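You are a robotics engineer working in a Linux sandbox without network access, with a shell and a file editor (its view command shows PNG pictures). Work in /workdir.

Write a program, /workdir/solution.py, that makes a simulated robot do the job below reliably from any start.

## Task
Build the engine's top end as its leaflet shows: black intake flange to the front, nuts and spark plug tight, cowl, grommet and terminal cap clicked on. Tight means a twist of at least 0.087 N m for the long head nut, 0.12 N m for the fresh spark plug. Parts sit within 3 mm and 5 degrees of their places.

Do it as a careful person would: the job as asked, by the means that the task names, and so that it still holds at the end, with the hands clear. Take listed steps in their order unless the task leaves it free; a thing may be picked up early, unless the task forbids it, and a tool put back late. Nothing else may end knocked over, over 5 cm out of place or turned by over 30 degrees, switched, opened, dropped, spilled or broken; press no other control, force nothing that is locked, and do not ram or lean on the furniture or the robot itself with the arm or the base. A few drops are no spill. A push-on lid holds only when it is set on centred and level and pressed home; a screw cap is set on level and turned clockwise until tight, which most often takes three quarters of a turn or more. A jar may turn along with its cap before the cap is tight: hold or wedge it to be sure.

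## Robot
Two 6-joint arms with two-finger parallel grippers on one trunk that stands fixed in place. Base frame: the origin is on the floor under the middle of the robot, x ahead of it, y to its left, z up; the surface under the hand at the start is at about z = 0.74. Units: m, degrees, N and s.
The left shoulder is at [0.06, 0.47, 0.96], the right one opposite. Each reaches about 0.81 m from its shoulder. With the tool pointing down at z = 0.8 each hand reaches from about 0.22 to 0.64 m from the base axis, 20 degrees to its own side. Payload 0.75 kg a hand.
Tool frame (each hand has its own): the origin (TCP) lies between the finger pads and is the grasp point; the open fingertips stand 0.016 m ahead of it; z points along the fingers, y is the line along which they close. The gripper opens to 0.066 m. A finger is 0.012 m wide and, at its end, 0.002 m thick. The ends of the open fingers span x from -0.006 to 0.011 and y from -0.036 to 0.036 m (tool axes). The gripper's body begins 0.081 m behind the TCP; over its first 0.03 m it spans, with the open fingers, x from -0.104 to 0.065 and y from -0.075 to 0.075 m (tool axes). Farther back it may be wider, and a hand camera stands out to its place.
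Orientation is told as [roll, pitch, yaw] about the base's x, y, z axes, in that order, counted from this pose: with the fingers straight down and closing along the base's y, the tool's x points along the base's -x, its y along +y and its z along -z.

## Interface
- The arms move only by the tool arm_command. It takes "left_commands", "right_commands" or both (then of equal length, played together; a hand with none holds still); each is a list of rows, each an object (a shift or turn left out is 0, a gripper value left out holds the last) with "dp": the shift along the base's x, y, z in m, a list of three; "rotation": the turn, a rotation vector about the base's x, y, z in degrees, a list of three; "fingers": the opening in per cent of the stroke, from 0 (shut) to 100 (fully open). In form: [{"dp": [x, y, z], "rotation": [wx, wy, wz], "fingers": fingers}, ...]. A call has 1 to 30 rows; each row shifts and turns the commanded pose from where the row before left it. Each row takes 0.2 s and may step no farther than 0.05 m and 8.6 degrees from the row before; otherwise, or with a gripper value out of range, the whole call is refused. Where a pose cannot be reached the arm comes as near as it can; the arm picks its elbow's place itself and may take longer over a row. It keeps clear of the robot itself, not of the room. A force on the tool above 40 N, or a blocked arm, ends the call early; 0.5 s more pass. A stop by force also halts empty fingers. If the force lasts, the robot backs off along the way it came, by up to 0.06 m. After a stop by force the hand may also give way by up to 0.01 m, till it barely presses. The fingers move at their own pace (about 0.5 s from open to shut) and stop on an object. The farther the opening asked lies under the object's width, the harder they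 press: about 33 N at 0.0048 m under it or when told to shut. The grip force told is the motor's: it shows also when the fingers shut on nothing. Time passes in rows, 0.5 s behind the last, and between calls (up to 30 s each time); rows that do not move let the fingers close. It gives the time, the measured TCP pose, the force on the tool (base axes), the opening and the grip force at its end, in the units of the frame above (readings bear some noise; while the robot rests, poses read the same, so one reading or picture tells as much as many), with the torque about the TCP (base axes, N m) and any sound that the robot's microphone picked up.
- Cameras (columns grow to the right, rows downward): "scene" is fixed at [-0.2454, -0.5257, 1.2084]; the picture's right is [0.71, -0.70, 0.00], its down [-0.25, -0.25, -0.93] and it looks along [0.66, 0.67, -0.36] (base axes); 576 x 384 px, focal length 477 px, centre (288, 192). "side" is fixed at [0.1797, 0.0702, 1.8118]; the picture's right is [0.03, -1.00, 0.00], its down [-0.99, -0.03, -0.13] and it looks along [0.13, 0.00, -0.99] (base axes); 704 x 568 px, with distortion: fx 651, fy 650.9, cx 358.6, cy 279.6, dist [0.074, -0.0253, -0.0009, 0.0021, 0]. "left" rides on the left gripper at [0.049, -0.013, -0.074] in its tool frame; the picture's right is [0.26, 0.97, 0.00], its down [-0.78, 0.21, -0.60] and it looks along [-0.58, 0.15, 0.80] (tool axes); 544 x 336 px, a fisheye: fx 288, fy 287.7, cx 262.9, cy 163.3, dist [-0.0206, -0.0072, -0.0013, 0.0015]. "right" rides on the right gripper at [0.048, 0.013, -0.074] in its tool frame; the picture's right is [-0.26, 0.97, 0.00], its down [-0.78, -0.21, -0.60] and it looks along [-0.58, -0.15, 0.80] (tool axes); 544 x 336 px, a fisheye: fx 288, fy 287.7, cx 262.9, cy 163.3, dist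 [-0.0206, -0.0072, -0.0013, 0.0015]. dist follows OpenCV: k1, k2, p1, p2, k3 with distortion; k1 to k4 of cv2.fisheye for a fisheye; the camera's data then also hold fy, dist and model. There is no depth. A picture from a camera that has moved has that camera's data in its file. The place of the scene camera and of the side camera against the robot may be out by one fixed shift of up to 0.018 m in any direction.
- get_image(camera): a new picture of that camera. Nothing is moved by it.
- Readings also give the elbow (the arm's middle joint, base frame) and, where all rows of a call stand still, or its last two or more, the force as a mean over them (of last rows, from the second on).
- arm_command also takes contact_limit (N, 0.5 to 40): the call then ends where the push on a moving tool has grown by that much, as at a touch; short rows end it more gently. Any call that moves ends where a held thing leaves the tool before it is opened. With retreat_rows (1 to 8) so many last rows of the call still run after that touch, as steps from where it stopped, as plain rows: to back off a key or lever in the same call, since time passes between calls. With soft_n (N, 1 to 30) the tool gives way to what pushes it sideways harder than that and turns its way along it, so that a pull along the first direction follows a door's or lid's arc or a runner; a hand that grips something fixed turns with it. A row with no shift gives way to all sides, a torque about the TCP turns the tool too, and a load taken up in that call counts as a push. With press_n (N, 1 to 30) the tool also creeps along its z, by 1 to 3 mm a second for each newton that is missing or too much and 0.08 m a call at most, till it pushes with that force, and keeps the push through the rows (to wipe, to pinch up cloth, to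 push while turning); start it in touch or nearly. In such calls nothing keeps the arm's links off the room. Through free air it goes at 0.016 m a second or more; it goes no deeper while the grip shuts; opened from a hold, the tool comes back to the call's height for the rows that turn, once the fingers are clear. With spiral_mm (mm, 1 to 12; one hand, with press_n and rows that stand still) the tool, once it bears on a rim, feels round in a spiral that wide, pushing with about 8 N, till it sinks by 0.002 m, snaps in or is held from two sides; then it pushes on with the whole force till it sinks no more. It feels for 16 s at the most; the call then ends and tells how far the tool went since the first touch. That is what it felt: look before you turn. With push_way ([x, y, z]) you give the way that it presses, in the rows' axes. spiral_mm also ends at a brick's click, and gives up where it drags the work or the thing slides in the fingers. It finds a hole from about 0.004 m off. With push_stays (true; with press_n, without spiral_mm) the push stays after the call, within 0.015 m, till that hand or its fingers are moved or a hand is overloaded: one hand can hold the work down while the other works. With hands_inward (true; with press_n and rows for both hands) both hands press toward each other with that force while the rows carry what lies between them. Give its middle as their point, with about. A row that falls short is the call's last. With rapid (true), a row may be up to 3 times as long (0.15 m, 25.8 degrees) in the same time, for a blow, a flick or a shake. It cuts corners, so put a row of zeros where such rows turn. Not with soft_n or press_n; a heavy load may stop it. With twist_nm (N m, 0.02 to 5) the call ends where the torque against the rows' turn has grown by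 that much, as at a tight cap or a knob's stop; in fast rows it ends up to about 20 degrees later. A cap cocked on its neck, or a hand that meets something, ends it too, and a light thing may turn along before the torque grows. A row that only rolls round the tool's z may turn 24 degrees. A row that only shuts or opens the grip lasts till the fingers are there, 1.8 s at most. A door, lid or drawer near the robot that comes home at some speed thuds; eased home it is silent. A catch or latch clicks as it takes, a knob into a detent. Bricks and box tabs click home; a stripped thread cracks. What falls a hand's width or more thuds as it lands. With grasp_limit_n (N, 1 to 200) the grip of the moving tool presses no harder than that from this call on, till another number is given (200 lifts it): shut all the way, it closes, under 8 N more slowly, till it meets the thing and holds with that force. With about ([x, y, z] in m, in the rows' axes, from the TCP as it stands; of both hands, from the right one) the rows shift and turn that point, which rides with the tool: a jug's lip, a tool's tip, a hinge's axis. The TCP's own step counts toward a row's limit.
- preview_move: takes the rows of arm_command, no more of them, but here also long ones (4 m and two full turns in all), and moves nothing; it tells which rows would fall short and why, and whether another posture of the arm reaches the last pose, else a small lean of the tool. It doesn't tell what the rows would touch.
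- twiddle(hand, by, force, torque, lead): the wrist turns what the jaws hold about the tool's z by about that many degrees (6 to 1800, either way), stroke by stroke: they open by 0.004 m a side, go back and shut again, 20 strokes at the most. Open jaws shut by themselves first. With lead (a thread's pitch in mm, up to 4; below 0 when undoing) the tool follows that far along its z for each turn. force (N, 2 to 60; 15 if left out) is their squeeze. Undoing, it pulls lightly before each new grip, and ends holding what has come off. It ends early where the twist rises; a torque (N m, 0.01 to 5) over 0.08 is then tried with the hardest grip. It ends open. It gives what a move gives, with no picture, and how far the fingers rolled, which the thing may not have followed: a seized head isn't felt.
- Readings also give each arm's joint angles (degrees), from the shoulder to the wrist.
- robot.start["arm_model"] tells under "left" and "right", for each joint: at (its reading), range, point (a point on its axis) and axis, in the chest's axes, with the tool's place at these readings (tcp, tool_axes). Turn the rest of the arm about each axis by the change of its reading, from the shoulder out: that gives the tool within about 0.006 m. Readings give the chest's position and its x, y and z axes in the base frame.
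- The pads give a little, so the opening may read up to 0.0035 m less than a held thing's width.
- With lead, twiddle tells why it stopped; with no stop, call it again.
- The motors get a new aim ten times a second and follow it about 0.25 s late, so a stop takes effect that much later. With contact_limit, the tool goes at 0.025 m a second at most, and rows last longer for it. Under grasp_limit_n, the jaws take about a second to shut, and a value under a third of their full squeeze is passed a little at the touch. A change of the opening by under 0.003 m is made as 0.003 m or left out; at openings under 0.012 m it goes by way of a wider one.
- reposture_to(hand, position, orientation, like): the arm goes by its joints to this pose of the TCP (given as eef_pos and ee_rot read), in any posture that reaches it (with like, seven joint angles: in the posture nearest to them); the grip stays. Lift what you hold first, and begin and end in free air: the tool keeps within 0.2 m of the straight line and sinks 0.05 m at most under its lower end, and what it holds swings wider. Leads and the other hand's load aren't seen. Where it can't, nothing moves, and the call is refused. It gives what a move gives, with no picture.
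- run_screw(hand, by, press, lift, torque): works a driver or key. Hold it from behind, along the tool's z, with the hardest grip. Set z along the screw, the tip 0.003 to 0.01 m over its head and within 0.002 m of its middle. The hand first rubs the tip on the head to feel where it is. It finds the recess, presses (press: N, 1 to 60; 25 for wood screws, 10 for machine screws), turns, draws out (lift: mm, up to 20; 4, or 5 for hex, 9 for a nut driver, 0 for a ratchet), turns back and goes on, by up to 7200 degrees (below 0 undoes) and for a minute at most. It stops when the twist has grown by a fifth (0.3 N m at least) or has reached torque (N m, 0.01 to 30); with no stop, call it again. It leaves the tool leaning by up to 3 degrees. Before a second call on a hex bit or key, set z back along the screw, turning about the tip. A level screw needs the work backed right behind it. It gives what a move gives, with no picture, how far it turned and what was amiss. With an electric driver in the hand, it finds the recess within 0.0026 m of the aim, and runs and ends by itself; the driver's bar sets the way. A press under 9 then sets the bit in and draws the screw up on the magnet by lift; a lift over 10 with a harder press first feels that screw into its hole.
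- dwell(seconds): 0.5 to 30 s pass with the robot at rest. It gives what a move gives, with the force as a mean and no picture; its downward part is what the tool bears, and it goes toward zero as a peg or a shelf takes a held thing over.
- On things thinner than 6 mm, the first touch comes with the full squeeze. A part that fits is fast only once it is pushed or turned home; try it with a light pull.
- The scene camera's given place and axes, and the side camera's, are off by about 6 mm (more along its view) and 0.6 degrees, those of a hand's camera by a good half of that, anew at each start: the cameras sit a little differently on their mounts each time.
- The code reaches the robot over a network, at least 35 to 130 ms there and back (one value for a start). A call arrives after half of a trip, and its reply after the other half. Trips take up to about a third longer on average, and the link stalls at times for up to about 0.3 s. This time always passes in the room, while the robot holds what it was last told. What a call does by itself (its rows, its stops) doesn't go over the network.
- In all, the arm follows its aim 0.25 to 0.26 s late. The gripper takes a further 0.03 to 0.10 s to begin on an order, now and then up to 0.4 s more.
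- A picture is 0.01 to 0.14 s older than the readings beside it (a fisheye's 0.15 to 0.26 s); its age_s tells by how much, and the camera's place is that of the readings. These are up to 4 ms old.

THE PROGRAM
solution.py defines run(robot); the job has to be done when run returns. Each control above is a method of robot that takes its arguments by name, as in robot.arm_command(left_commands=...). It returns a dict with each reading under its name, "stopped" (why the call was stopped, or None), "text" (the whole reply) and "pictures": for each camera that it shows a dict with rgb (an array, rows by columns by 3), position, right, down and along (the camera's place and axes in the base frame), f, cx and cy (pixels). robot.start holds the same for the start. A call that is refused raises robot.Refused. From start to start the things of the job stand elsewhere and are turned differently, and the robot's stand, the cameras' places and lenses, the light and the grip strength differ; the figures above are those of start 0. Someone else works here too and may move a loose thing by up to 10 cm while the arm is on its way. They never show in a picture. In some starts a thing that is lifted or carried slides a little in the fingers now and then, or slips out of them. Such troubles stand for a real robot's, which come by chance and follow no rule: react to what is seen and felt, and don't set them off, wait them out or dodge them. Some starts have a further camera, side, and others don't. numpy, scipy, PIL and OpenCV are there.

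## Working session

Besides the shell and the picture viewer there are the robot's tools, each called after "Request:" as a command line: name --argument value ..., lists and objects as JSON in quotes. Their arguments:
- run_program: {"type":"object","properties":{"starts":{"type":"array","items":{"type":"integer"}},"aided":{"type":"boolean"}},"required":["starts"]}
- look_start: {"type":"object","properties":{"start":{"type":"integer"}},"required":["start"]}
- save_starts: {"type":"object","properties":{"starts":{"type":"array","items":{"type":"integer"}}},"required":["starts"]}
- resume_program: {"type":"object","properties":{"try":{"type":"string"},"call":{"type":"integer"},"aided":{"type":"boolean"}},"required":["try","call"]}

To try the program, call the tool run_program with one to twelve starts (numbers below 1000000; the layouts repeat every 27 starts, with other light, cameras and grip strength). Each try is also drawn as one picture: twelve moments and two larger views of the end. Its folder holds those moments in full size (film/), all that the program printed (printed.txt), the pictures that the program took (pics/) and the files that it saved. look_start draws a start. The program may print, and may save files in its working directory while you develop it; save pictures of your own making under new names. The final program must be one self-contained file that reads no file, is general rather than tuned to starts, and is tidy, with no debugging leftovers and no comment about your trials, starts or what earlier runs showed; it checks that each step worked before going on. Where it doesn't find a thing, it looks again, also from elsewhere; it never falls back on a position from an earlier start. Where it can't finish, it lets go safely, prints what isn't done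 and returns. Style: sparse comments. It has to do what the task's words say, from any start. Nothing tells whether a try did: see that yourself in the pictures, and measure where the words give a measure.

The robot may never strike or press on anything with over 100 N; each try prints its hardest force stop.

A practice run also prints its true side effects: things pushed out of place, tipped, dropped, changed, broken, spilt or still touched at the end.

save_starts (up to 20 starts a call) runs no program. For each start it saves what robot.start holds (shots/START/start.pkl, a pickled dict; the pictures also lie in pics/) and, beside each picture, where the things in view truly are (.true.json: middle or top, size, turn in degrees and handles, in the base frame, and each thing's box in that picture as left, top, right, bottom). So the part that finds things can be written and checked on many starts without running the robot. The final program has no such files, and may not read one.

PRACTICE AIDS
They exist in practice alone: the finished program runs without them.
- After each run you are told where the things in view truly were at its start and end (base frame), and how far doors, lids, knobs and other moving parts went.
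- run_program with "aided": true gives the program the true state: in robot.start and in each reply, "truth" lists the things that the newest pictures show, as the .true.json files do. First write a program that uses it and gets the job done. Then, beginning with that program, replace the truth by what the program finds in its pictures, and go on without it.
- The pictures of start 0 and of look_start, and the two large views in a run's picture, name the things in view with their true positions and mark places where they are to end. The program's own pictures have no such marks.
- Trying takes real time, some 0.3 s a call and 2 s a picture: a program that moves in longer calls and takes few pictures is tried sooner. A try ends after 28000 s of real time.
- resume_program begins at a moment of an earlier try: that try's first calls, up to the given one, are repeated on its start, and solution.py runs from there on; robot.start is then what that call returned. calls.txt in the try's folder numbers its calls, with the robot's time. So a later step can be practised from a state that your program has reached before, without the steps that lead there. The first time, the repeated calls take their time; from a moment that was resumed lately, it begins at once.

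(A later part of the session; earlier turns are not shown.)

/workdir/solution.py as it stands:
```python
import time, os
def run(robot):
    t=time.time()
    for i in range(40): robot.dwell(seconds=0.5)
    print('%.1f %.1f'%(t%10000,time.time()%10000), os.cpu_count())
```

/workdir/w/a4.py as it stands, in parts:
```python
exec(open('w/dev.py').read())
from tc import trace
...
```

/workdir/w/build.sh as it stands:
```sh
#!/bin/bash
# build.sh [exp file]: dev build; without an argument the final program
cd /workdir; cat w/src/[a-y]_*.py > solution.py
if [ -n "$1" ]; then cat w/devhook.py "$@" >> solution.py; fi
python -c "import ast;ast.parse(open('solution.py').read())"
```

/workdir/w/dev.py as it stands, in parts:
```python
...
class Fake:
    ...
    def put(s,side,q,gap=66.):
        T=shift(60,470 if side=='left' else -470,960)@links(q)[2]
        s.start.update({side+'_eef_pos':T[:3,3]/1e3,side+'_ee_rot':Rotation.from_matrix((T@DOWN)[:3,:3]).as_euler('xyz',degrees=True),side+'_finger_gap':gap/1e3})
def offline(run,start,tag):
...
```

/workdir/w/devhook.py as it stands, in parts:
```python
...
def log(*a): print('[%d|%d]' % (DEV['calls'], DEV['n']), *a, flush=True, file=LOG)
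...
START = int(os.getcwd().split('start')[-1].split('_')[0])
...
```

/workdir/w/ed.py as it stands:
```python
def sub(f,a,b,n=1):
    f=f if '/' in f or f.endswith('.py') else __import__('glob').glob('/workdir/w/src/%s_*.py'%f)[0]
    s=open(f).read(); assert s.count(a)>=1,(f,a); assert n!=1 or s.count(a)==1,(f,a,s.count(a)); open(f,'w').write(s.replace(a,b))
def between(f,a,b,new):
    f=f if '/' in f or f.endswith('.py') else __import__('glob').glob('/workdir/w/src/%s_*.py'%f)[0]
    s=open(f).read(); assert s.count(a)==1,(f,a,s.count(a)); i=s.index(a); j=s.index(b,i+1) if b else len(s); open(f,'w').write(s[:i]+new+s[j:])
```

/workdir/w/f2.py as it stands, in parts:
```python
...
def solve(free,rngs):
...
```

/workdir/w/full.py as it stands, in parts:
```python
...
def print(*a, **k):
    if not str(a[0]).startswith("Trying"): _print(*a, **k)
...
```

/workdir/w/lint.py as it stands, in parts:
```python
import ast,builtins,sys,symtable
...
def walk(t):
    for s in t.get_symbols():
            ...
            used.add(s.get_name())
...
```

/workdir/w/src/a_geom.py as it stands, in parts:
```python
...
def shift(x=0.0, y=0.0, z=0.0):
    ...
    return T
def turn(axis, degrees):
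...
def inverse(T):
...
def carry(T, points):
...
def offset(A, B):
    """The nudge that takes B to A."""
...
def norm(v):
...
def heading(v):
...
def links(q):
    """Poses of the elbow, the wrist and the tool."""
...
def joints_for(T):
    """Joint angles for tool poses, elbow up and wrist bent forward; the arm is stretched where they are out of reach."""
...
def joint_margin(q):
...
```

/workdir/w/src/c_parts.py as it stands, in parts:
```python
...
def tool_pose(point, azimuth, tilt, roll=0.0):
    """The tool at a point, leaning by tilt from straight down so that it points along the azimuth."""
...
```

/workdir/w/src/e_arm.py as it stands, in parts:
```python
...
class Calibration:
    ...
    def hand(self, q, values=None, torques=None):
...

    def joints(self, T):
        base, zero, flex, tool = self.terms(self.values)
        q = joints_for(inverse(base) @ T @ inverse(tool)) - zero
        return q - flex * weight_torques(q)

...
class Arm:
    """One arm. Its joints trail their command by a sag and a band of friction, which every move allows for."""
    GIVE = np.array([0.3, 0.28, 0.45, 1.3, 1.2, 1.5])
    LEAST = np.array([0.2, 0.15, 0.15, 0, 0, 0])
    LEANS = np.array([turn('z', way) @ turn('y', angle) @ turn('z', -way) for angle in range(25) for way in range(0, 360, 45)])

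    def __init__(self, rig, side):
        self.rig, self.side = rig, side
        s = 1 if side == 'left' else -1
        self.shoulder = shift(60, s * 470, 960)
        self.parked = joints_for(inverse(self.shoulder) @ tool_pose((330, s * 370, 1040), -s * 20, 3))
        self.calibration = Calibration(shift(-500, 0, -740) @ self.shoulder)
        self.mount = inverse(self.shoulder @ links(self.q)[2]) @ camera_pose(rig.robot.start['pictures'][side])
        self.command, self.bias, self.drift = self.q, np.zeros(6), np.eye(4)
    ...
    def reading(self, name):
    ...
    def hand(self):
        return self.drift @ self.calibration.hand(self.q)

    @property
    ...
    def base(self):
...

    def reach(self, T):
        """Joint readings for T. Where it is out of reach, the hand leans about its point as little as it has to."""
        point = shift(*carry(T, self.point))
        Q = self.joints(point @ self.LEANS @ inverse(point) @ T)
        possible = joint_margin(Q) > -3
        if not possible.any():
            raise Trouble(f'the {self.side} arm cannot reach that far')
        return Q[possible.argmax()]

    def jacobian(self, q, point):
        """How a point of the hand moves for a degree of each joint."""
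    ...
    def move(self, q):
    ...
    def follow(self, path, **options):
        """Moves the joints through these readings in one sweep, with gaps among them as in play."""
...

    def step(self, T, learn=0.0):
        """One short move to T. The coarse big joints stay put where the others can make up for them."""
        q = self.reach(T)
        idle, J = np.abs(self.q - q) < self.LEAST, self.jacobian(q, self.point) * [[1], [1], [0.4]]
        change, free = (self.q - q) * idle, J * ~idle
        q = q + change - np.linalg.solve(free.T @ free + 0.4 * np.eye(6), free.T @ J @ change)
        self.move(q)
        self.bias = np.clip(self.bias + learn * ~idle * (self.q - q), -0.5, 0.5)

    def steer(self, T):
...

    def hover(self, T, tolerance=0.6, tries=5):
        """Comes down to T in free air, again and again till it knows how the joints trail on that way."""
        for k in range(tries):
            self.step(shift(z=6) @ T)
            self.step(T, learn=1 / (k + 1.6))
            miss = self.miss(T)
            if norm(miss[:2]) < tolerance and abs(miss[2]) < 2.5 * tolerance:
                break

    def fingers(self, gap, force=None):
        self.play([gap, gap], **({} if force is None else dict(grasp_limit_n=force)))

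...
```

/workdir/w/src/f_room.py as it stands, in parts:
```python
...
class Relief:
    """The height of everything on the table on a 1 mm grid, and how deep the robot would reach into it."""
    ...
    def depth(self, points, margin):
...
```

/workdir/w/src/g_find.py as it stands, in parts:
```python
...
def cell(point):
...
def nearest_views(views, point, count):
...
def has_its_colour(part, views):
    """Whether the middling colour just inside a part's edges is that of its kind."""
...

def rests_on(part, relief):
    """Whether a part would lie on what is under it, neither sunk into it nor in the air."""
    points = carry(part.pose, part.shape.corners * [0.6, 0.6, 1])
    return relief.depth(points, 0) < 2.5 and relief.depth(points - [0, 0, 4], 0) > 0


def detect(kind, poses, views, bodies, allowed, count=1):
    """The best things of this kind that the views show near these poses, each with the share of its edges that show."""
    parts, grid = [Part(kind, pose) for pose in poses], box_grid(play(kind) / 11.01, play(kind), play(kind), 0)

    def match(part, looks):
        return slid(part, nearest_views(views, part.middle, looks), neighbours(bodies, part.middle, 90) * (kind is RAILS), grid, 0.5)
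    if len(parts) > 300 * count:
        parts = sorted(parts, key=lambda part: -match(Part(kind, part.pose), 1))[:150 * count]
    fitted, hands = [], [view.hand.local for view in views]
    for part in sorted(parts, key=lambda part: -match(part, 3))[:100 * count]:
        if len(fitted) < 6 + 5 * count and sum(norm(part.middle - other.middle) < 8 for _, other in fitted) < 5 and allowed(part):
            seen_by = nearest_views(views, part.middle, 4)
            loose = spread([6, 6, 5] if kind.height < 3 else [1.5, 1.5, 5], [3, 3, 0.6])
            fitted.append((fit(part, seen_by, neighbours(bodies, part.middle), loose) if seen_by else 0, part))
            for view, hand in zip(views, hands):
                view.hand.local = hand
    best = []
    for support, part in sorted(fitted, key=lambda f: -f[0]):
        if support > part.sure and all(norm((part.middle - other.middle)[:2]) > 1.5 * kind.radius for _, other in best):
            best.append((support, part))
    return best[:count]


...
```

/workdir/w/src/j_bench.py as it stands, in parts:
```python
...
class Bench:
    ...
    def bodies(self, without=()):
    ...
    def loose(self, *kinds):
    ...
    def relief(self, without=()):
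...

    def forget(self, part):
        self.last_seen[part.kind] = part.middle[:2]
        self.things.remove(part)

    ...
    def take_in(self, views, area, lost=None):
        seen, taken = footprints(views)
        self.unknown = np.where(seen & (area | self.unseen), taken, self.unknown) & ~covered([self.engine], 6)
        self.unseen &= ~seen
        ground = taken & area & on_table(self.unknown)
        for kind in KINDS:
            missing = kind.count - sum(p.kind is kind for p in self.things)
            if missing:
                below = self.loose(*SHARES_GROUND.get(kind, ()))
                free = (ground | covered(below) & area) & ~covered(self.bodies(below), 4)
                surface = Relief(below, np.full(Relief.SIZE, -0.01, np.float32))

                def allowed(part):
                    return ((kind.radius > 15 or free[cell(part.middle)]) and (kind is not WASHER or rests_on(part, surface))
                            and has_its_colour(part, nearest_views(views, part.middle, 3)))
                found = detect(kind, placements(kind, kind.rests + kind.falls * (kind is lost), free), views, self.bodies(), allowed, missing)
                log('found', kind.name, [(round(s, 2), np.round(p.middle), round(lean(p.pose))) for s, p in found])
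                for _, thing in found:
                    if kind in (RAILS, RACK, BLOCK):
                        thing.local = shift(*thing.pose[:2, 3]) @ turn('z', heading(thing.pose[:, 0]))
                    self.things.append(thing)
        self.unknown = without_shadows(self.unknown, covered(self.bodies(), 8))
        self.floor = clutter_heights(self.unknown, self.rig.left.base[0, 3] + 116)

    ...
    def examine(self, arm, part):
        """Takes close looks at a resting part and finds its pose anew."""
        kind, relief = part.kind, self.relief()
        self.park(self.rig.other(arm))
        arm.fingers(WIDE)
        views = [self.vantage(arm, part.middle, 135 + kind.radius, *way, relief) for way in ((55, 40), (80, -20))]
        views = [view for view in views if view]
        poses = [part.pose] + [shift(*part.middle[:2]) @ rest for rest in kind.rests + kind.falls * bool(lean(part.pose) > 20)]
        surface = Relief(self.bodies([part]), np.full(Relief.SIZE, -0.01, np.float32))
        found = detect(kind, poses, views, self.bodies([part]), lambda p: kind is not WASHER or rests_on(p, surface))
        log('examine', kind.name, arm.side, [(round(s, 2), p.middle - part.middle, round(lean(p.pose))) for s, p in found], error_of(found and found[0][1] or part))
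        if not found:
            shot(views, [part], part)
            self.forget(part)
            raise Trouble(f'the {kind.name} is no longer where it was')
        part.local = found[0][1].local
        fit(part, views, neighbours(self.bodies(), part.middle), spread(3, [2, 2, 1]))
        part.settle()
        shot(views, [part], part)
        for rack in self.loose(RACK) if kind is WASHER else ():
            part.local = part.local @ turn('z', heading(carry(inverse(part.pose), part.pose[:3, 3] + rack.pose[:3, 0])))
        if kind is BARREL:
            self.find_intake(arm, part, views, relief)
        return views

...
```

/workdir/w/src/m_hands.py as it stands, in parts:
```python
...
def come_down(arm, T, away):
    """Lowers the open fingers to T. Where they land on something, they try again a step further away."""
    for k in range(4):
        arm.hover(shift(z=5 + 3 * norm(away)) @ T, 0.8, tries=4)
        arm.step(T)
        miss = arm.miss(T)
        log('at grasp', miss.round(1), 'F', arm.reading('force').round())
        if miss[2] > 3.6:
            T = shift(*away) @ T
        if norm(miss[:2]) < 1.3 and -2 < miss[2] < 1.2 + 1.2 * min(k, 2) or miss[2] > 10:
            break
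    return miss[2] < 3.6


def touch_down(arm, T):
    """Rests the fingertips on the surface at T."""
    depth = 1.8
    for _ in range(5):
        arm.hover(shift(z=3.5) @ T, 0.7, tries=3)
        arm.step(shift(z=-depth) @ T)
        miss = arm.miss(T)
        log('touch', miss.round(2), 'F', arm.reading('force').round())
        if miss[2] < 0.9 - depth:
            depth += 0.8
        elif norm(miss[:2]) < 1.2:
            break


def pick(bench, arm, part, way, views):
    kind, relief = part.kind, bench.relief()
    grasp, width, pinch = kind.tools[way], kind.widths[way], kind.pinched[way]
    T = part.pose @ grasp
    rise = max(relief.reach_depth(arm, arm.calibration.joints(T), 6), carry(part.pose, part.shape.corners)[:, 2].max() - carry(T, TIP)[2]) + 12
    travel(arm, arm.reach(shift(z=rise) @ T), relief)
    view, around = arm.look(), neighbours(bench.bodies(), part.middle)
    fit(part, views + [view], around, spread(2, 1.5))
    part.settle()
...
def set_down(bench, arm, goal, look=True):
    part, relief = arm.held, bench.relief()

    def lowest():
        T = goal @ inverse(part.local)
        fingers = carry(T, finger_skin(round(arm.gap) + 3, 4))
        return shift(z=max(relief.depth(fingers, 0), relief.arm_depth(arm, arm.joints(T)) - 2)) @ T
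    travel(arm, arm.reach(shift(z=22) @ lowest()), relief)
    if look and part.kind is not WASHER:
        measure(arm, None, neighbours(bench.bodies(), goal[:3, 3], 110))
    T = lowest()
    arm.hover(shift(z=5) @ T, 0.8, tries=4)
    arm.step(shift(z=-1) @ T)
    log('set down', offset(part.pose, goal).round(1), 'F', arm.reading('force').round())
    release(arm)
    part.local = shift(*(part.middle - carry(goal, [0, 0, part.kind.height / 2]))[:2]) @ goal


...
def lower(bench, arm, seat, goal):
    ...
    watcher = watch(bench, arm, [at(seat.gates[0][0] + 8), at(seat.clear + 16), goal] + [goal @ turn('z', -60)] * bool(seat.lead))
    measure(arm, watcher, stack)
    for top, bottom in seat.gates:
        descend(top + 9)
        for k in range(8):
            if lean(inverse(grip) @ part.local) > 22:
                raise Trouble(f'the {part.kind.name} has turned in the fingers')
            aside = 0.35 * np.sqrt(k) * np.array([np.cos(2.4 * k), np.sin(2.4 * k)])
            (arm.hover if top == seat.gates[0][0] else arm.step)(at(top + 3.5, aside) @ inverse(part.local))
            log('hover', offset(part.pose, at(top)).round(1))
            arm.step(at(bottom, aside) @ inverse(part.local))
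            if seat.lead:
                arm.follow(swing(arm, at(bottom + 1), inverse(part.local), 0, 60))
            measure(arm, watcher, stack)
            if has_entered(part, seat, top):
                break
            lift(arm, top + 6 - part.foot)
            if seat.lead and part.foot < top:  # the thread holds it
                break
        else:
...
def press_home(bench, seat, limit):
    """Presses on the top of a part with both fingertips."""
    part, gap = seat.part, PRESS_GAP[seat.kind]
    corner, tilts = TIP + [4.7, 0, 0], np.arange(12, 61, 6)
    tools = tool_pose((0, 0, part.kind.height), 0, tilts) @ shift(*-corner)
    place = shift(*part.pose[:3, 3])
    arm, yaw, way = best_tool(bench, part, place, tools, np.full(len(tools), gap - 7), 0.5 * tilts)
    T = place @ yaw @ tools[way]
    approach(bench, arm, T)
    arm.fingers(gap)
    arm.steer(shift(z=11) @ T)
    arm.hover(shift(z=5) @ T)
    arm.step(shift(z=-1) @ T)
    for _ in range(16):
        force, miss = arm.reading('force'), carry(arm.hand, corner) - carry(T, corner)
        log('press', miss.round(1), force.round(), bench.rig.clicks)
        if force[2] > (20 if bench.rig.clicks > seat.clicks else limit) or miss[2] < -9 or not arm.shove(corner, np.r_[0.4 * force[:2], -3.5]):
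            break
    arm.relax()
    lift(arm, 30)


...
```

```bash
cd /workdir; cat > w/x13.py <<'E'

def run(robot):
    rig = Rig(robot); a = rig.left if START % 2 == 0 else rig.right; s = 1 if a.side == 'left' else -1
    for b in rig.arms: b.move(b.parked)
    R, Z = [(590, 790), (560, 895), (470, 895), (590, 895), (520, 790), (400, 790)][START % 6]
    az = -s * 78; out = {}
    T0 = shift(R * np.cos(np.radians(az * .8)), R * np.sin(np.radians(az * .8)), Z - 960 + 60) @ turn('z', az * .8)
    def pose(k, p, r): return T0 @ shift(z=6.5 * k) @ turn('y', p * k) @ turn('x', r * k) @ DOWN @ shift(*-TIP)
    a.follow(arc(a.q, joints_for(shift(z=max(0, 900 - Z)) @ pose(2, 0, 0)))); a.follow(arc(a.q, joints_for(pose(2, 0, 0))))
    for p, r in (0, 0), (1, 0), (-1, 0), (2, 1), (-2, 1):
        E = []; Q = [joints_for(pose(k, p, r)) for k in (2, 1, 0)]
        for i in range(14):
            e = []
            for k, q in zip((2, 1, 0), Q):
                a.move(q); e.append(np.r_[carry(inverse(T0), carry(links(a.q)[2], TIP)) - [0, 0, 6.5 * k], a.q - q])
            E.append(e)
        E = np.array(E); out[p, r] = E, Q
        log(R, Z, (p, r), 'q2 %.0f' % Q[2][2], 'dq', (Q[2] - Q[1]).round(1), 'hover sd', E[:, 1, :3].std(0), 'end sd', E[:, 2, :3].std(0), 'mean diff', (E[:, 2, :3] - E[:, 1, :3]).mean(0))
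    pickle.dump(out, open('noise.pkl', 'wb'))
E
w/build.sh w/x13.py; python w/lint.py
```

```text
unused: ['TRACE', 'load', 'run', 'save', 'shots', 'traceback', 'true_of']
unused local shot {'P', 'ims'}
unused local run {'i'}
```

Request:
run_program --starts '[126,115,110,117,112,125]' --aided true

```text
start 126: the program ran to its end; ended at 218 s after 214 calls; force stops 0; side effects: none; picture: runs/055_start126/film.png
truly, at the start (base frame, m): base gasket middle [0.354, 0.244, 0.756], turned -82.0 degrees; cylinder barrel middle [0.398, -0.03, 0.764], turned 33.0 degrees; copper head gasket middle [0.359, 0.157, 0.756], turned -89.0 degrees; cylinder head middle [0.559, 0.223, 0.754], turned 85.0 degrees; head washer middle [0.328, -0.179, 0.756], turned -89.0 degrees; head washer middle [0.335, -0.223, 0.756], turned -90.0 degrees; head washer middle [0.336, -0.267, 0.756], turned -88.0 degrees; head washer middle [0.335, -0.311, 0.756], turned -90.0 degrees; long head nut middle [0.448, -0.122, 0.748], turned -94.0 degrees; long head nut middle [0.411, -0.225, 0.745], turned 99.0 degrees; long head nut middle [0.493, -0.138, 0.748], turned -129.0 degrees; long head nut middle [0.424, -0.32, 0.748], turned -68.0 degrees; fresh spark plug middle [0.465, -0.17, 0.767], turned -90.0 degrees; red cowl middle [0.512, -0.269, 0.761], turned -148.0 degrees; cowl grommet middle [0.604, -0.12, 0.747], turned 66.0 degrees; terminal cap middle [0.54, -0.134, 0.749], turned 175.0 degrees
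truly, at the end (base frame, m): base gasket middle [0.354, 0.244, 0.756], turned -82.0 degrees; cylinder barrel middle [0.398, -0.03, 0.764], turned 33.0 degrees; copper head gasket middle [0.359, 0.157, 0.756], turned -89.0 degrees; cylinder head middle [0.559, 0.223, 0.754], turned 85.0 degrees; head washer middle [0.328, -0.179, 0.756], turned -89.0 degrees; head washer middle [0.335, -0.223, 0.756], turned -90.0 degrees; head washer middle [0.336, -0.267, 0.756], turned -88.0 degrees; head washer middle [0.335, -0.311, 0.756], turned -90.0 degrees; long head nut middle [0.448, -0.122, 0.748], turned -94.0 degrees; long head nut middle [0.411, -0.225, 0.745], turned 99.0 degrees; long head nut middle [0.493, -0.138, 0.748], turned -129.0 degrees; long head nut middle [0.424, -0.32, 0.748], turned -68.0 degrees; fresh spark plug middle [0.465, -0.17, 0.767], turned -90.0 degrees; red cowl middle [0.512, -0.269, 0.761], turned -148.0 degrees; cowl grommet middle [0.604, -0.12, 0.747], turned 66.0 degrees; terminal cap middle [0.54, -0.134, 0.749], turned 175.0 degrees

start 115: the program ran to its end; ended at 208 s after 214 calls; force stops 0; side effects: none; picture: runs/055_start115/film.png
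truly, at the start (base frame, m): base gasket middle [0.403, 0.196, 0.756], turned -94.0 degrees; cylinder barrel middle [0.596, 0.061, 0.764], turned -140.0 degrees; copper head gasket middle [0.405, 0.11, 0.756], turned -90.0 degrees; cylinder head middle [0.55, 0.219, 0.754], turned 139.0 degrees; head washer middle [0.385, -0.229, 0.756], turned -90.0 degrees; head washer middle [0.382, -0.287, 0.747], turned -90.0 degrees; head washer middle [0.383, -0.326, 0.752], turned -89.0 degrees; head washer middle [0.385, -0.361, 0.756], turned -90.0 degrees; long head nut middle [0.449, -0.215, 0.745], turned -132.0 degrees; long head nut middle [0.344, -0.21, 0.748], turned -87.0 degrees; long head nut middle [0.439, -0.288, 0.748], turned -110.0 degrees; long head nut middle [0.477, -0.258, 0.748], turned -95.0 degrees; fresh spark plug middle [0.515, -0.22, 0.767], turned -90.0 degrees; red cowl middle [0.544, -0.314, 0.761], turned 2.0 degrees; cowl grommet middle [0.631, -0.183, 0.747], turned -55.0 degrees; terminal cap middle [0.672, -0.286, 0.756], turned -55.0 degrees
truly, at the end (base frame, m): base gasket middle [0.403, 0.196, 0.756], turned -94.0 degrees; cylinder barrel middle [0.596, 0.061, 0.764], turned -140.0 degrees; copper head gasket middle [0.405, 0.11, 0.756], turned -90.0 degrees; cylinder head middle [0.55, 0.219, 0.754], turned 139.0 degrees; head washer middle [0.385, -0.229, 0.756], turned -90.0 degrees; head washer middle [0.382, -0.287, 0.747], turned -90.0 degrees; head washer middle [0.383, -0.326, 0.752], turned -89.0 degrees; head washer middle [0.385, -0.361, 0.756], turned -90.0 degrees; long head nut middle [0.449, -0.215, 0.745], turned -132.0 degrees; long head nut middle [0.344, -0.21, 0.748], turned -87.0 degrees; long head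 nut middle [0.439, -0.288, 0.748], turned -110.0 degrees; long head nut middle [0.477, -0.258, 0.748], turned -95.0 degrees; fresh spark plug middle [0.515, -0.22, 0.767], turned -90.0 degrees; red cowl middle [0.544, -0.314, 0.761], turned 2.0 degrees; cowl grommet middle [0.631, -0.183, 0.747], turned -55.0 degrees; terminal cap middle [0.672, -0.286, 0.756], turned -55.0 degrees

start 110: the program ran to its end; ended at 190 s after 214 calls; force stops 0; side effects: none; picture: runs/055_start110/film.png
truly, at the start (base frame, m): base gasket middle [0.41, 0.241, 0.755], turned -93.0 degrees; cylinder barrel middle [0.63, 0.108, 0.764], turned -116.0 degrees; copper head gasket middle [0.403, 0.161, 0.756], turned -89.0 degrees; cylinder head middle [0.549, 0.26, 0.754], turned -14.0 degrees; head washer middle [0.385, -0.179, 0.756], turned -90.0 degrees; head washer middle [0.385, -0.223, 0.756], turned -90.0 degrees; head washer middle [0.388, -0.255, 0.747], turned -95.0 degrees; head washer middle [0.385, -0.311, 0.756], turned -90.0 degrees; long head nut middle [0.476, -0.105, 0.745], turned -70.0 degrees; long head nut middle [0.558, -0.128, 0.745], turned 104.0 degrees; long head nut middle [0.441, -0.159, 0.748], turned -113.0 degrees; long head nut middle [0.531, -0.322, 0.745], turned -89.0 degrees; fresh spark plug middle [0.515, -0.17, 0.767], turned -90.0 degrees; red cowl middle [0.506, -0.248, 0.761], turned -81.0 degrees; cowl grommet middle [0.596, -0.185, 0.747], turned 154.0 degrees; terminal cap middle [0.66, -0.203, 0.749], turned 107.0 degrees
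truly, at the end (base frame, m): base gasket middle [0.41, 0.241, 0.755], turned -93.0 degrees; cylinder barrel middle [0.63, 0.108, 0.764], turned -116.0 degrees; copper head gasket middle [0.403, 0.161, 0.756], turned -89.0 degrees; cylinder head middle [0.549, 0.26, 0.754], turned -14.0 degrees; head washer middle [0.385, -0.179, 0.756], turned -90.0 degrees; head washer middle [0.385, -0.223, 0.756], turned -90.0 degrees; head washer middle [0.388, -0.255, 0.747], turned -95.0 degrees; head washer middle [0.385, -0.311, 0.756], turned -90.0 degrees; long head nut middle [0.476, -0.105, 0.745], turned -70.0 degrees; long head nut middle [0.558, -0.128, 0.745], turned 104.0 degrees; long head nut middle [0.441, -0.159, 0.748], turned -113.0 degrees; long head nut middle [0.531, -0.322, 0.745], turned -89.0 degrees; fresh spark plug middle [0.515, -0.17, 0.767], turned -90.0 degrees; red cowl middle [0.506, -0.248, 0.761], turned -81.0 degrees; cowl grommet middle [0.596, -0.185, 0.747], turned 154.0 degrees; terminal cap middle [0.66, -0.203, 0.749], turned 107.0 degrees

start 117: the program ran to its end; ended at 190 s after 214 calls; force stops 0; side effects: none; picture: runs/055_start117/film.png
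truly, at the start (base frame, m): base gasket middle [0.355, 0.2, 0.756], turned -90.0 degrees; cylinder barrel middle [0.446, 0.143, 0.764], turned -70.0 degrees; copper head gasket middle [0.356, 0.113, 0.756], turned -86.0 degrees; cylinder head middle [0.331, 0.292, 0.754], turned 174.0 degrees; head washer middle [0.335, -0.229, 0.756], turned -90.0 degrees; head washer middle [0.335, -0.273, 0.756], turned -90.0 degrees; head washer middle [0.332, -0.328, 0.75], turned -95.0 degrees; head washer middle [0.335, -0.361, 0.756], turned -90.0 degrees; long head nut middle [0.476, -0.169, 0.748], turned -101.0 degrees; long head nut middle [0.28, -0.235, 0.748], turned -67.0 degrees; long head nut middle [0.286, -0.276, 0.745], turned -169.0 degrees; long head nut middle [0.446, -0.276, 0.745], turned -167.0 degrees; fresh spark plug middle [0.465, -0.22, 0.767], turned -90.0 degrees; red cowl middle [0.485, -0.354, 0.761], turned -86.0 degrees; cowl grommet middle [0.579, -0.167, 0.747], turned -58.0 degrees; terminal cap middle [0.704, -0.268, 0.749], turned 40.0 degrees
truly, at the end (base frame, m): base gasket middle [0.355, 0.2, 0.756], turned -90.0 degrees; cylinder barrel middle [0.446, 0.143, 0.764], turned -70.0 degrees; copper head gasket middle [0.356, 0.113, 0.756], turned -86.0 degrees; cylinder head middle [0.331, 0.292, 0.754], turned 174.0 degrees; head washer middle [0.335, -0.229, 0.756], turned -90.0 degrees; head washer middle [0.335, -0.273, 0.756], turned -90.0 degrees; head washer middle [0.332, -0.328, 0.75], turned -95.0 degrees; head washer middle [0.335, -0.361, 0.756], turned -90.0 degrees; long head nut middle [0.476, -0.169, 0.748], turned -101.0 degrees; long head nut middle [0.28, -0.235, 0.748], turned -67.0 degrees; long head nut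 middle [0.286, -0.276, 0.745], turned -169.0 degrees; long head nut middle [0.446, -0.276, 0.745], turned -167.0 degrees; fresh spark plug middle [0.465, -0.22, 0.767], turned -90.0 degrees; red cowl middle [0.485, -0.354, 0.761], turned -86.0 degrees; cowl grommet middle [0.579, -0.167, 0.747], turned -58.0 degrees; terminal cap middle [0.704, -0.268, 0.749], turned 40.0 degrees

start 112: the program ran to its end; ended at 185 s after 214 calls; force stops 0; side effects: none; picture: runs/055_start112/film.png
truly, at the start (base frame, m): base gasket middle [0.355, 0.25, 0.756], turned -90.0 degrees; cylinder barrel middle [0.488, 0.148, 0.764], turned 98.0 degrees; copper head gasket middle [0.355, 0.16, 0.756], turned -90.0 degrees; cylinder head middle [0.484, 0.265, 0.754], turned -14.0 degrees; head washer middle [0.335, -0.179, 0.756], turned -90.0 degrees; head washer middle [0.335, -0.223, 0.756], turned -90.0 degrees; head washer middle [0.335, -0.267, 0.756], turned -90.0 degrees; head washer middle [0.335, -0.311, 0.756], turned -90.0 degrees; long head nut middle [0.518, -0.12, 0.745], turned 139.0 degrees; long head nut middle [0.512, -0.195, 0.748], turned -96.0 degrees; long head nut middle [0.294, -0.261, 0.748], turned -53.0 degrees; long head nut middle [0.283, -0.204, 0.748], turned -72.0 degrees; fresh spark plug middle [0.465, -0.17, 0.767], turned -90.0 degrees; red cowl middle [0.49, -0.285, 0.761], turned -126.0 degrees; cowl grommet middle [0.609, -0.062, 0.747], turned -76.0 degrees; terminal cap middle [0.571, -0.293, 0.756], turned -119.0 degrees
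truly, at the end (base frame, m): base gasket middle [0.355, 0.25, 0.756], turned -90.0 degrees; cylinder barrel middle [0.488, 0.148, 0.764], turned 98.0 degrees; copper head gasket middle [0.355, 0.16, 0.756], turned -90.0 degrees; cylinder head middle [0.484, 0.265, 0.754], turned -14.0 degrees; head washer middle [0.335, -0.179, 0.756], turned -90.0 degrees; head washer middle [0.335, -0.223, 0.756], turned -90.0 degrees; head washer middle [0.335, -0.267, 0.756], turned -90.0 degrees; head washer middle [0.335, -0.311, 0.756], turned -90.0 degrees; long head nut middle [0.518, -0.12, 0.745], turned 139.0 degrees; long head nut middle [0.512, -0.195, 0.748], turned -96.0 degrees; long head nut middle [0.294, -0.261, 0.748], turned -53.0 degrees; long head nut middle [0.283, -0.204, 0.748], turned -72.0 degrees; fresh spark plug middle [0.465, -0.17, 0.767], turned -90.0 degrees; red cowl middle [0.49, -0.285, 0.761], turned -126.0 degrees; cowl grommet middle [0.609, -0.062, 0.747], turned -76.0 degrees; terminal cap middle [0.571, -0.293, 0.756], turned -119.0 degrees

start 125: the program ran to its end; ended at 182 s after 214 calls; force stops 0; side effects: none; picture: runs/055_start125/film.png
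truly, at the start (base frame, m): base gasket middle [0.455, 0.3, 0.756], turned -90.0 degrees; cylinder barrel middle [0.676, 0.21, 0.764], turned 133.0 degrees; copper head gasket middle [0.455, 0.21, 0.756], turned -90.0 degrees; cylinder head middle [0.563, 0.303, 0.754], turned -26.0 degrees; head washer middle [0.435, -0.129, 0.756], turned -90.0 degrees; head washer middle [0.434, -0.161, 0.747], turned -101.0 degrees; head washer middle [0.435, -0.217, 0.756], turned -90.0 degrees; head washer middle [0.435, -0.261, 0.756], turned -90.0 degrees; long head nut middle [0.585, -0.073, 0.745], turned 118.0 degrees; long head nut middle [0.397, -0.123, 0.748], turned -95.0 degrees; long head nut middle [0.476, -0.128, 0.748], turned -77.0 degrees; long head nut middle [0.514, -0.207, 0.748], turned -115.0 degrees; fresh spark plug middle [0.555, -0.149, 0.749], turned 162.0 degrees; red cowl middle [0.608, -0.246, 0.761], turned -75.0 degrees; cowl grommet middle [0.641, -0.148, 0.747], turned -88.0 degrees; terminal cap middle [0.681, -0.199, 0.749], turned 169.0 degrees
truly, at the end (base frame, m): base gasket middle [0.455, 0.3, 0.756], turned -90.0 degrees; cylinder barrel middle [0.676, 0.21, 0.764], turned 133.0 degrees; copper head gasket middle [0.455, 0.21, 0.756], turned -90.0 degrees; cylinder head middle [0.563, 0.303, 0.754], turned -26.0 degrees; head washer middle [0.435, -0.129, 0.756], turned -90.0 degrees; head washer middle [0.434, -0.161, 0.747], turned -101.0 degrees; head washer middle [0.435, -0.217, 0.756], turned -90.0 degrees; head washer middle [0.435, -0.261, 0.756], turned -90.0 degrees; long head nut middle [0.585, -0.073, 0.745], turned 118.0 degrees; long head nut middle [0.397, -0.123, 0.748], turned -95.0 degrees; long head nut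 middle [0.476, -0.128, 0.748], turned -77.0 degrees; long head nut middle [0.514, -0.207, 0.748], turned -115.0 degrees; fresh spark plug middle [0.555, -0.149, 0.749], turned 162.0 degrees; red cowl middle [0.608, -0.246, 0.761], turned -75.0 degrees; cowl grommet middle [0.641, -0.148, 0.747], turned -88.0 degrees; terminal cap middle [0.681, -0.199, 0.749], turned 169.0 degrees
```

```bash
cd /workdir; cat runs/055_start*/log.txt | sed -E 's/ +/ /g; s/^\[[0-9|]+\] //' | cut -c1-170
```

```text
470 895 (0, 0) q2 74 dq [ 0. 0.2 1. -0. -1.2 -0. ] hover sd [0.18 0.34 0.87] end sd [0.22 0.27 0.27] mean diff [-0.01 -0.05 -0.68]
470 895 (1, 0) q2 74 dq [ 0. -0.6 2.3 -0. -2.6 -0. ] hover sd [0.24 0.12 0.17] end sd [0.24 0.15 0.38] mean diff [ 0.2 -0.08 0.46]
470 895 (-1, 0) q2 74 dq [ 0. 1. -0.3 0. 0.3 0. ] hover sd [0.46 0.24 0.62] end sd [0.39 0.18 0.27] mean diff [0.3 0.04 0.24]
470 895 (2, 1) q2 74 dq [ 0.5 -1.5 3.5 -1. -4.1 0.5] hover sd [0.24 0.26 0.21] end sd [0.2 0.3 0.16] mean diff [-0.03 -0.51 0.09]
470 895 (-2, 1) q2 74 dq [ 0.5 1.7 -1.5 -1. 1.8 0.6] hover sd [0.3 0.26 0.25] end sd [0.34 0.22 0.23] mean diff [ 0.24 -0.17 -0.01]
520 790 (0, 0) q2 68 dq [ 0. 0.4 0.5 -0. -1. 0. ] hover sd [0.28 0.22 0.28] end sd [0.35 0.18 0.42] mean diff [-0.09 0.06 -0.54]
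520 790 (1, 0) q2 68 dq [ 0. -0.4 2. -0. -2.6 0. ] hover sd [0.17 0.43 0.26] end sd [0.31 0.39 0.32] mean diff [0.17 0.12 0.23]
520 790 (-1, 0) q2 68 dq [ 0. 1.2 -0.9 0. 0.7 0. ] hover sd [0.2 0.3 0.28] end sd [0.29 0.28 0.3 ] mean diff [-0.06 -0.01 -0.17]
520 790 (2, 1) q2 68 dq [ 0.4 -1.3 3.6 -1. -4.3 0.6] hover sd [0.23 0.29 0.32] end sd [0.3 0.36 0.3 ] mean diff [-0.05 0.43 -0.25]
520 790 (-2, 1) q2 68 dq [ 0.4 2. -2.4 -1.1 2.3 0.8] hover sd [0.27 0.21 0.2 ] end sd [0.12 0.33 0.3 ] mean diff [ 0.22 0.2 -0.18]
560 895 (0, 0) q2 25 dq [ 0. -1.5 4.3 -0. -2.7 0. ] hover sd [0.23 0.31 0.83] end sd [0.2 0.31 0.31] mean diff [-0.01 0.13 0.28]
560 895 (1, 0) q2 25 dq [ 0. -6.4 13.9 0. -8.5 0. ] hover sd [0.69 0.27 0.48] end sd [0.16 0.24 0.46] mean diff [ 2.91 -0.3 2.15]
560 895 (-1, 0) q2 25 dq [ 0. 1.6 -1.8 -0. 1.2 0. ] hover sd [0.32 0.37 1.68] end sd [0.28 0.42 1.04] mean diff [ 0.11 0.21 -0.73]
560 895 (2, 1) q2 25 dq [ 0.4 -6.6 13.9 -1.1 -9.3 -0. ] hover sd [0.89 0.29 0.37] end sd [0.21 0.24 0.73] mean diff [6.16 0.01 3.4 ]
560 895 (-2, 1) q2 25 dq [ 0.4 3.8 -6.1 -1. 4.2 0.2] hover sd [0.32 0.28 0.53] end sd [0.28 0.39 0.27] mean diff [ 0.09 0.15 -0.08]
590 895 (0, 0) q2 11 dq [ 0. 0.6 0. -0. -0.6 0. ] hover sd [0.45 0.33 4.24] end sd [0.55 0.26 3.05] mean diff [2.34 0.05 3.84]
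590 895 (1, 0) q2 11 dq [ 0. 0.4 0. 0. -1.4 0. ] hover sd [0.72 0.17 4.85] end sd [0.84 0.19 0.91] mean diff [ 5.57 -0.11 4.15]
590 895 (-1, 0) q2 11 dq [ 0. 0.7 0. -0. 0.3 0. ] hover sd [0.33 0.33 6.65] end sd [0.54 0.29 4.76] mean diff [-1.43 -0. 3. ]
590 895 (2, 1) q2 11 dq [ 0.4 0.3 0. -1.1 -2.3 -0. ] hover sd [0.83 0.32 5.6 ] end sd [0.84 0.33 3.8 ] mean diff [ 8.51 -0.08 6.13]
590 895 (-2, 1) q2 11 dq [ 0.4 0.8 0. -1.1 1.2 0. ] hover sd [0.51 0.32 6.55] end sd [0.62 0.27 5.2 ] mean diff [-4.78 0.33 3.04]
400 790 (0, 0) q2 104 dq [ 0. 0.6 0.4 0. -1.1 -0. ] hover sd [0.17 0.36 0.25] end sd [0.34 0.32 0.19] mean diff [-0.35 -0.23 -0.24]
400 790 (1, 0) q2 104 dq [ 0. 0. 1.4 0. -2.4 -0. ] hover sd [0.32 0.36 0.56] end sd [0.33 0.45 0.54] mean diff [-0.3 0.08 -0.06]
400 790 (-1, 0) q2 104 dq [ 0. 1.2 -0.5 -0. 0.3 -0. ] hover sd [0.44 0.5 0.21] end sd [0.22 0.57 0.27] mean diff [-0.12 -0.45 -0.1 ]
400 790 (2, 1) q2 104 dq [ 0.5 -0.6 2.4 -1.1 -3.8 1.1] hover sd [0.28 0.27 0.28] end sd [0.3 0.18 0.19] mean diff [-0.15 -0.03 -0.19]
400 790 (-2, 1) q2 104 dq [ 0.5 1.8 -1.4 -1.2 1.6 1.2] hover sd [0.26 0.32 0.3 ] end sd [0.26 0.21 0.28] mean diff [ 0.26 -0.09 -0.04]
590 790 (0, 0) q2 23 dq [ 0. -0.6 2.4 0. -1.8 0. ] hover sd [0.54 0.36 2.42] end sd [0.38 0.33 1.48] mean diff [0.05 0.14 0.96]
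590 790 (1, 0) q2 23 dq [ 0. -5.5 12.1 -0. -7.6 -0. ] hover sd [0.4 0.15 0.83] end sd [0.54 0.29 0.91] mean diff [ 3.53 -0.27 2.06]
590 790 (-1, 0) q2 23 dq [ 0. 2.6 -3.9 0. 2.3 0. ] hover sd [0.31 0.29 0.51] end sd [0.36 0.18 0.34] mean diff [ 0.1 -0. -0.27]
590 790 (2, 1) q2 23 dq [ 0.4 -5.5 12.1 -1. -8.6 0.1] hover sd [1.59 0.43 6.66] end sd [0.97 0.35 8.44] mean diff [ 7.69 -0.05 19.53]
590 790 (-2, 1) q2 23 dq [ 0.4 4.9 -8.3 -1. 5.5 0.4] hover sd [0.48 0.7 0.13] end sd [0.67 0.46 0.09] mean diff [-2.09 -1.17 6.44]
```

```bash
cd /workdir; cp -r w/src w/src_052b; cat > w/e3.py <<'E'
from ed import *
sub('e','''    LEAST = np.array([0.2, 0.15, 0.15, 0, 0, 0])
''','''    LEAST = np.array([0.2, 0.15, 0.15, 0, 0, 0])
    AMPLE = np.array([0.4, 0.9, 1.2, 0.9, 1.2, 3])
''')
between('e','    def reach(self, T):','        possible =','''    def leans(self, T):
        """Turns about the point of a hand at T: eight ways round for each degree."""
        point = shift(*carry(T, self.point))
        return point @ self.LEANS @ inverse(point)

    def reach(self, T):
        """Joint readings for T. Where it is out of reach, the hand leans as little as it has to."""
        Q = self.joints(self.leans(T) @ T)
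''')
sub('e','def step(self, T, learn=0.0):','def step(self, T):')
sub('e','''        q = q + change - np.linalg.solve(free.T @ free + 0.4 * np.eye(6), free.T @ J @ change)
        self.move(q)
        self.bias = np.clip(self.bias + learn * ~idle * (self.q - q), -0.5, 0.5)
''','''        self.move(q + change - np.linalg.solve(free.T @ free + 0.4 * np.eye(6), free.T @ J @ change))
''')
between('e','    def hover(self','    def fingers','''    def land(self, T, height, tolerance=0.8):
        """Comes down to T from that height, after it has learned in the air above how the joints trail on such a way.

        The hand turns a little as it sinks, so that no joint stands still and sticks.
        """
        q = self.reach(T)
        T = self.hand_at(q)
        leans = self.leans(T)[16:24]
        near, far = self.joints(shift(z=height) @ leans @ T), self.joints(shift(z=height + 6) @ leans @ leans @ T)
        lively = np.sqrt(np.clip((far - near) * (near - q) / self.AMPLE ** 2, 0, 1)).sum(1)
        best = np.argmax(lively + 0.2 * np.sign(near - q)[:, 2] + 0.3 * np.minimum(joint_margin(far), 0))
        for k in range(4):
            self.move(far[best])
            self.move(near[best])
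            miss = self.miss(shift(z=height) @ T)
            self.bias = np.clip(self.bias + np.linalg.pinv(self.jacobian(q, self.point)) @ miss / (k + 1.3), -0.5, 0.5)
            if norm(miss * [1, 1, 0.5]) < tolerance:
                break
        self.move(q)
        log('land', k, miss.round(1), self.miss(T).round(1), 'q2 %.0f lively %.1f' % (q[2], lively[best]), 'F', self.reading('force').round())
        return self.miss(T)

''')
sub('e','''        return self.drift @ self.calibration.hand(self.q)
''','''        return self.hand_at(self.q)
''')
sub('e','''    def joints(self, T):
        return self.calibration.joints(inverse(self.drift) @ T)
''','''    def hand_at(self, q):
        return self.drift @ self.calibration.hand(q)

    def joints(self, T):
        return self.calibration.joints(inverse(self.drift) @ T)
''')
sub('m','''        arm.hover(shift(z=5 + 3 * norm(away)) @ T, 0.8, tries=4)
        arm.step(T)
        miss = arm.miss(T)
        log('at grasp', miss.round(1), 'F', arm.reading('force').round())
''','''        miss = arm.land(T, 5 + 3 * norm(away))
''')
between('m','''    depth = 1.8
''','def pick','''    depth = 1.8
    for _ in range(5):
        miss = arm.land(shift(z=-depth) @ T, 3.5 + depth)
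        if miss[2] < 0.9:
            depth += 0.8
        elif norm(miss[:2]) < 1.2:
            break


''')
sub('m','''    T = lowest()
    arm.hover(shift(z=5) @ T, 0.8, tries=4)
    arm.step(shift(z=-1) @ T)
''','''    arm.land(shift(z=-1) @ lowest(), 6)
''')
sub('m','''            (arm.hover if top == seat.gates[0][0] else arm.step)(at(top + 3.5, aside) @ inverse(part.local))
            log('hover', offset(part.pose, at(top)).round(1))
            arm.step(at(bottom, aside) @ inverse(part.local))
''','''            T, height = at(bottom, aside) @ inverse(part.local), top + 3.5 - bottom
            log('hover', k)
            if top == seat.gates[0][0]:
                arm.land(T, height, 0.6)
            else:
                arm.step(shift(z=height) @ T)
                arm.step(T)
''')
sub('m','''    arm.hover(shift(z=5) @ T)
    arm.step(shift(z=-1) @ T)
''','''    arm.land(shift(z=-1) @ T, 6, 0.6)
''')
between('g','def rests_on','def detect','''def rests_on(part, relief):
    """Whether a small part would lie on what is under it, neither sunk into it nor in the air."""
    points = carry(part.pose, part.shape.corners * [0.6, 0.6, 1])
    return part.kind.radius > 15 or relief.depth(points, 0) < 2.5 and relief.depth(points - [0, 0, 4 + part.kind.height / 8], 0) > 0


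''')
sub('g','''        if support > part.sure and all(''','''        if support > part.sure and allowed(part) and all(''')
sub('j','''                surface = Relief(below, np.full(Relief.SIZE, -0.01, np.float32))

                def allowed(part):
                    return ((kind.radius > 15 or free[cell(part.middle)]) and (kind is not WASHER or rests_on(part, surface))
                            and has_its_colour(part, nearest_views(views, part.middle, 3)))
''','''                surface = self.surface(kind)

                def allowed(part):
                    return ((kind.radius > 15 or free[cell(part.middle)]) and rests_on(part, surface)
                            and sum(p.kind is kind and norm(p.middle - part.middle) < 7 for p in self.mirages) < 2
                            and has_its_colour(part, nearest_views(views, part.middle, 3)))
''')
sub('j','''                for _, thing in found:
                    if kind in (RAILS, RACK, BLOCK):
                        thing.local = shift(*thing.pose[:2, 3]) @ turn('z', heading(thing.pose[:, 0]))
                    self.things.append(thing)
''','''                for support, thing in found:
                    if kind in (RAILS, RACK, BLOCK):
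                        thing.local = shift(*thing.pose[:2, 3]) @ turn('z', heading(thing.pose[:, 0]))
                    if support > 0.82 * kind.sure or not lost:
                        self.things.append(thing)
''')
sub('j','''    def forget(self, part):
''','''    def surface(self, kind):
        """The relief of all that a part of this kind may lie on."""
        return Relief(self.bodies(self.loose(kind, BLOCK if kind is PLUG else kind)), np.full(Relief.SIZE, -0.01, np.float32))

    def forget(self, part):
''')
sub('j','''        surface = Relief(self.bodies([part]), np.full(Relief.SIZE, -0.01, np.float32))
        found = detect(kind, poses, views, self.bodies([part]), lambda p: kind is not WASHER or rests_on(p, surface))
''','''        surface = self.surface(kind)
        found = detect(kind, poses, views, self.bodies([part]), lambda p: rests_on(p, surface))
''')
sub('j','''            self.forget(part)
            raise''','''            self.forget(part)
            self.mirages.append(part)
            raise''')
E
cd w && python e3.py && cd .. && grep -n "hover\|learn=" w/src/*.py; w/build.sh w/full.py; python w/lint.py; export OMP_NUM_THREADS=1; (python w/u4.py 108 115 117 129 132 > /tmp/u1.txt &  python w/u4.py 110 113 116 125 133 > /tmp/u2.txt; wait); cat /tmp/u1.txt /tmp/u2.txt
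```

```text
w/src/m_hands.py:207:            log('hover', k)
unused: ['TRACE', 'run', 'shots', 'true_of']
unused local shot {'ims', 'P'}
108 19 39s 
115 19 39s 
117 19 42s 
129 19 39s  | spark plug [ -25. -150.   27.] [ 1. -0. -4.] lean 1/0
132 19 39s 
110 19 38s  | washer [-152. -235.    7.] [-0. -0.  3.] lean 29/0
113 19 38s 
116 19 41s 
125 19 44s  | washer [-156. -190.    7.] [-1. -1.  3.] lean 31/0
133 19 42s 
```

```bash
cd /workdir; cat > w/a6.py <<'E'
exec(open('w/dev.py').read())
b=offline(52,267,'c784'); f=b.rig.robot
for arm in b.rig.arms:
  for P,tilt in ((-20,-20,150),0),((-20,-20,150),30),((-155,-160,15),0),((-50,-150,10),50),((-50,100,10),-30):
    L=[]
    def move(q):
        f.put(arm.side,q); b.rig.reply.update(f.start); L.append(q)
    arm.move=move
    T=tool_pose(P,heading(P-arm.base[:3,3]),tilt)@shift(*-TIP)
    try: arm.land(T,7)
    except Trouble as t: print(t); continue
    print('   ',np.diff(L,axis=0).round(1).tolist())
E
OMP_NUM_THREADS=1 python w/a6.py; cat > w/b56.py <<'E'

LIMIT = 6600
E
w/build.sh w/full.py w/b56.py; ls w/resume.txt
```

```text
Traceback (most recent call last):
  File "/workdir/w/a6.py", line 10, in <module>
    try: arm.land(T,7)
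         ~~~~~~~~^^^^^
  File "/workdir/w/src/e_arm.py", line 203, in land
    log('land', k, miss.round(1), self.miss(T).round(1), 'q2 %.0f lively %.1f' % (q[2], lively[best]), 'F', self.reading('force').round())
                                                                                                            ~~~~~~~~~~~~^^^^^^^^^
  File "/workdir/w/src/e_arm.py", line 55, in reading
    return np.array(self.rig.reply[f'{self.side}_{name}'], float)
                    ~~~~~~~~~~~~~~^^^^^^^^^^^^^^^^^^^^^^^
KeyError: 'left_force'
ls: cannot access 'w/resume.txt': No such file or directory
```

```bash
cd /workdir; sed -i "s/side+'_finger_gap':gap\/1e3}/side+'_finger_gap':gap\/1e3,side+'_force':[0,0,0]}/" w/dev.py; OMP_NUM_THREADS=1 python w/a6.py
```

```text
land 0 [ 0. -0. -0.] [-0.  0.  0.] q2 54 lively 5.3 F [0. 0. 0.]
    [[-0.6, 1.5, -1.6, 1.6, 1.3, -0.9], [-0.6, 1.6, -1.5, 1.5, 1.2, -0.8]]
land 0 [-0.  0. -0.] [ 0. -0.  0.] q2 95 lively 5.6 F [0. 0. 0.]
    [[0.6, 1.1, -1.1, -2.9, 1.5, 2.3], [0.6, 1.2, -1.0, -2.7, 1.4, 2.1]]
land 0 [-0.  0. -0.] [ 0. -0. -0.] q2 50 lively 5.4 F [0. 0. 0.]
    [[0.7, 1.5, -1.8, -1.9, 1.2, 1.4], [0.7, 1.7, -1.9, -1.9, 1.2, 1.3]]
land 0 [-0.  0. -0.] [-0.  0. -0.] q2 93 lively 5.4 F [0. 0. 0.]
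    [[-0.4, 0.6, -1.1, -1.3, -2.3, 1.8], [-0.4, 0.8, -1.2, -2.0, -2.2, 2.6]]
land 0 [-0.  0. -0.] [-0.  0.  0.] q2 57 lively 5.3 F [0. 0. 0.]
    [[-0.6, 1.6, -1.7, 1.2, 1.0, -1.3], [-0.6, 1.8, -1.8, 1.2, 1.1, -1.3]]
the right arm cannot reach that far
land 0 [ 0.  0. -0.] [ 0. -0. -0.] q2 24 lively 5.2 F [0. 0. 0.]
    [[-0.5, 2.0, -3.3, 2.1, 2.4, -0.7], [-0.5, 2.4, -3.9, 2.0, 2.6, -0.6]]
land 0 [-0. -0. -0.] [0. 0. 0.] q2 74 lively 5.4 F [0. 0. 0.]
    [[0.5, 1.7, -2.2, -1.3, 2.1, 1.2], [0.4, 1.9, -2.2, -1.3, 2.0, 1.1]]
land 0 [-0. -0. -0.] [ 0.  0. -0.] q2 102 lively 5.5 F [0. 0. 0.]
    [[-0.5, 0.6, -0.8, -2.7, -1.9, 3.4], [-0.5, 0.8, -0.9, -3.6, -1.8, 4.2]]
the right arm cannot reach that far
```

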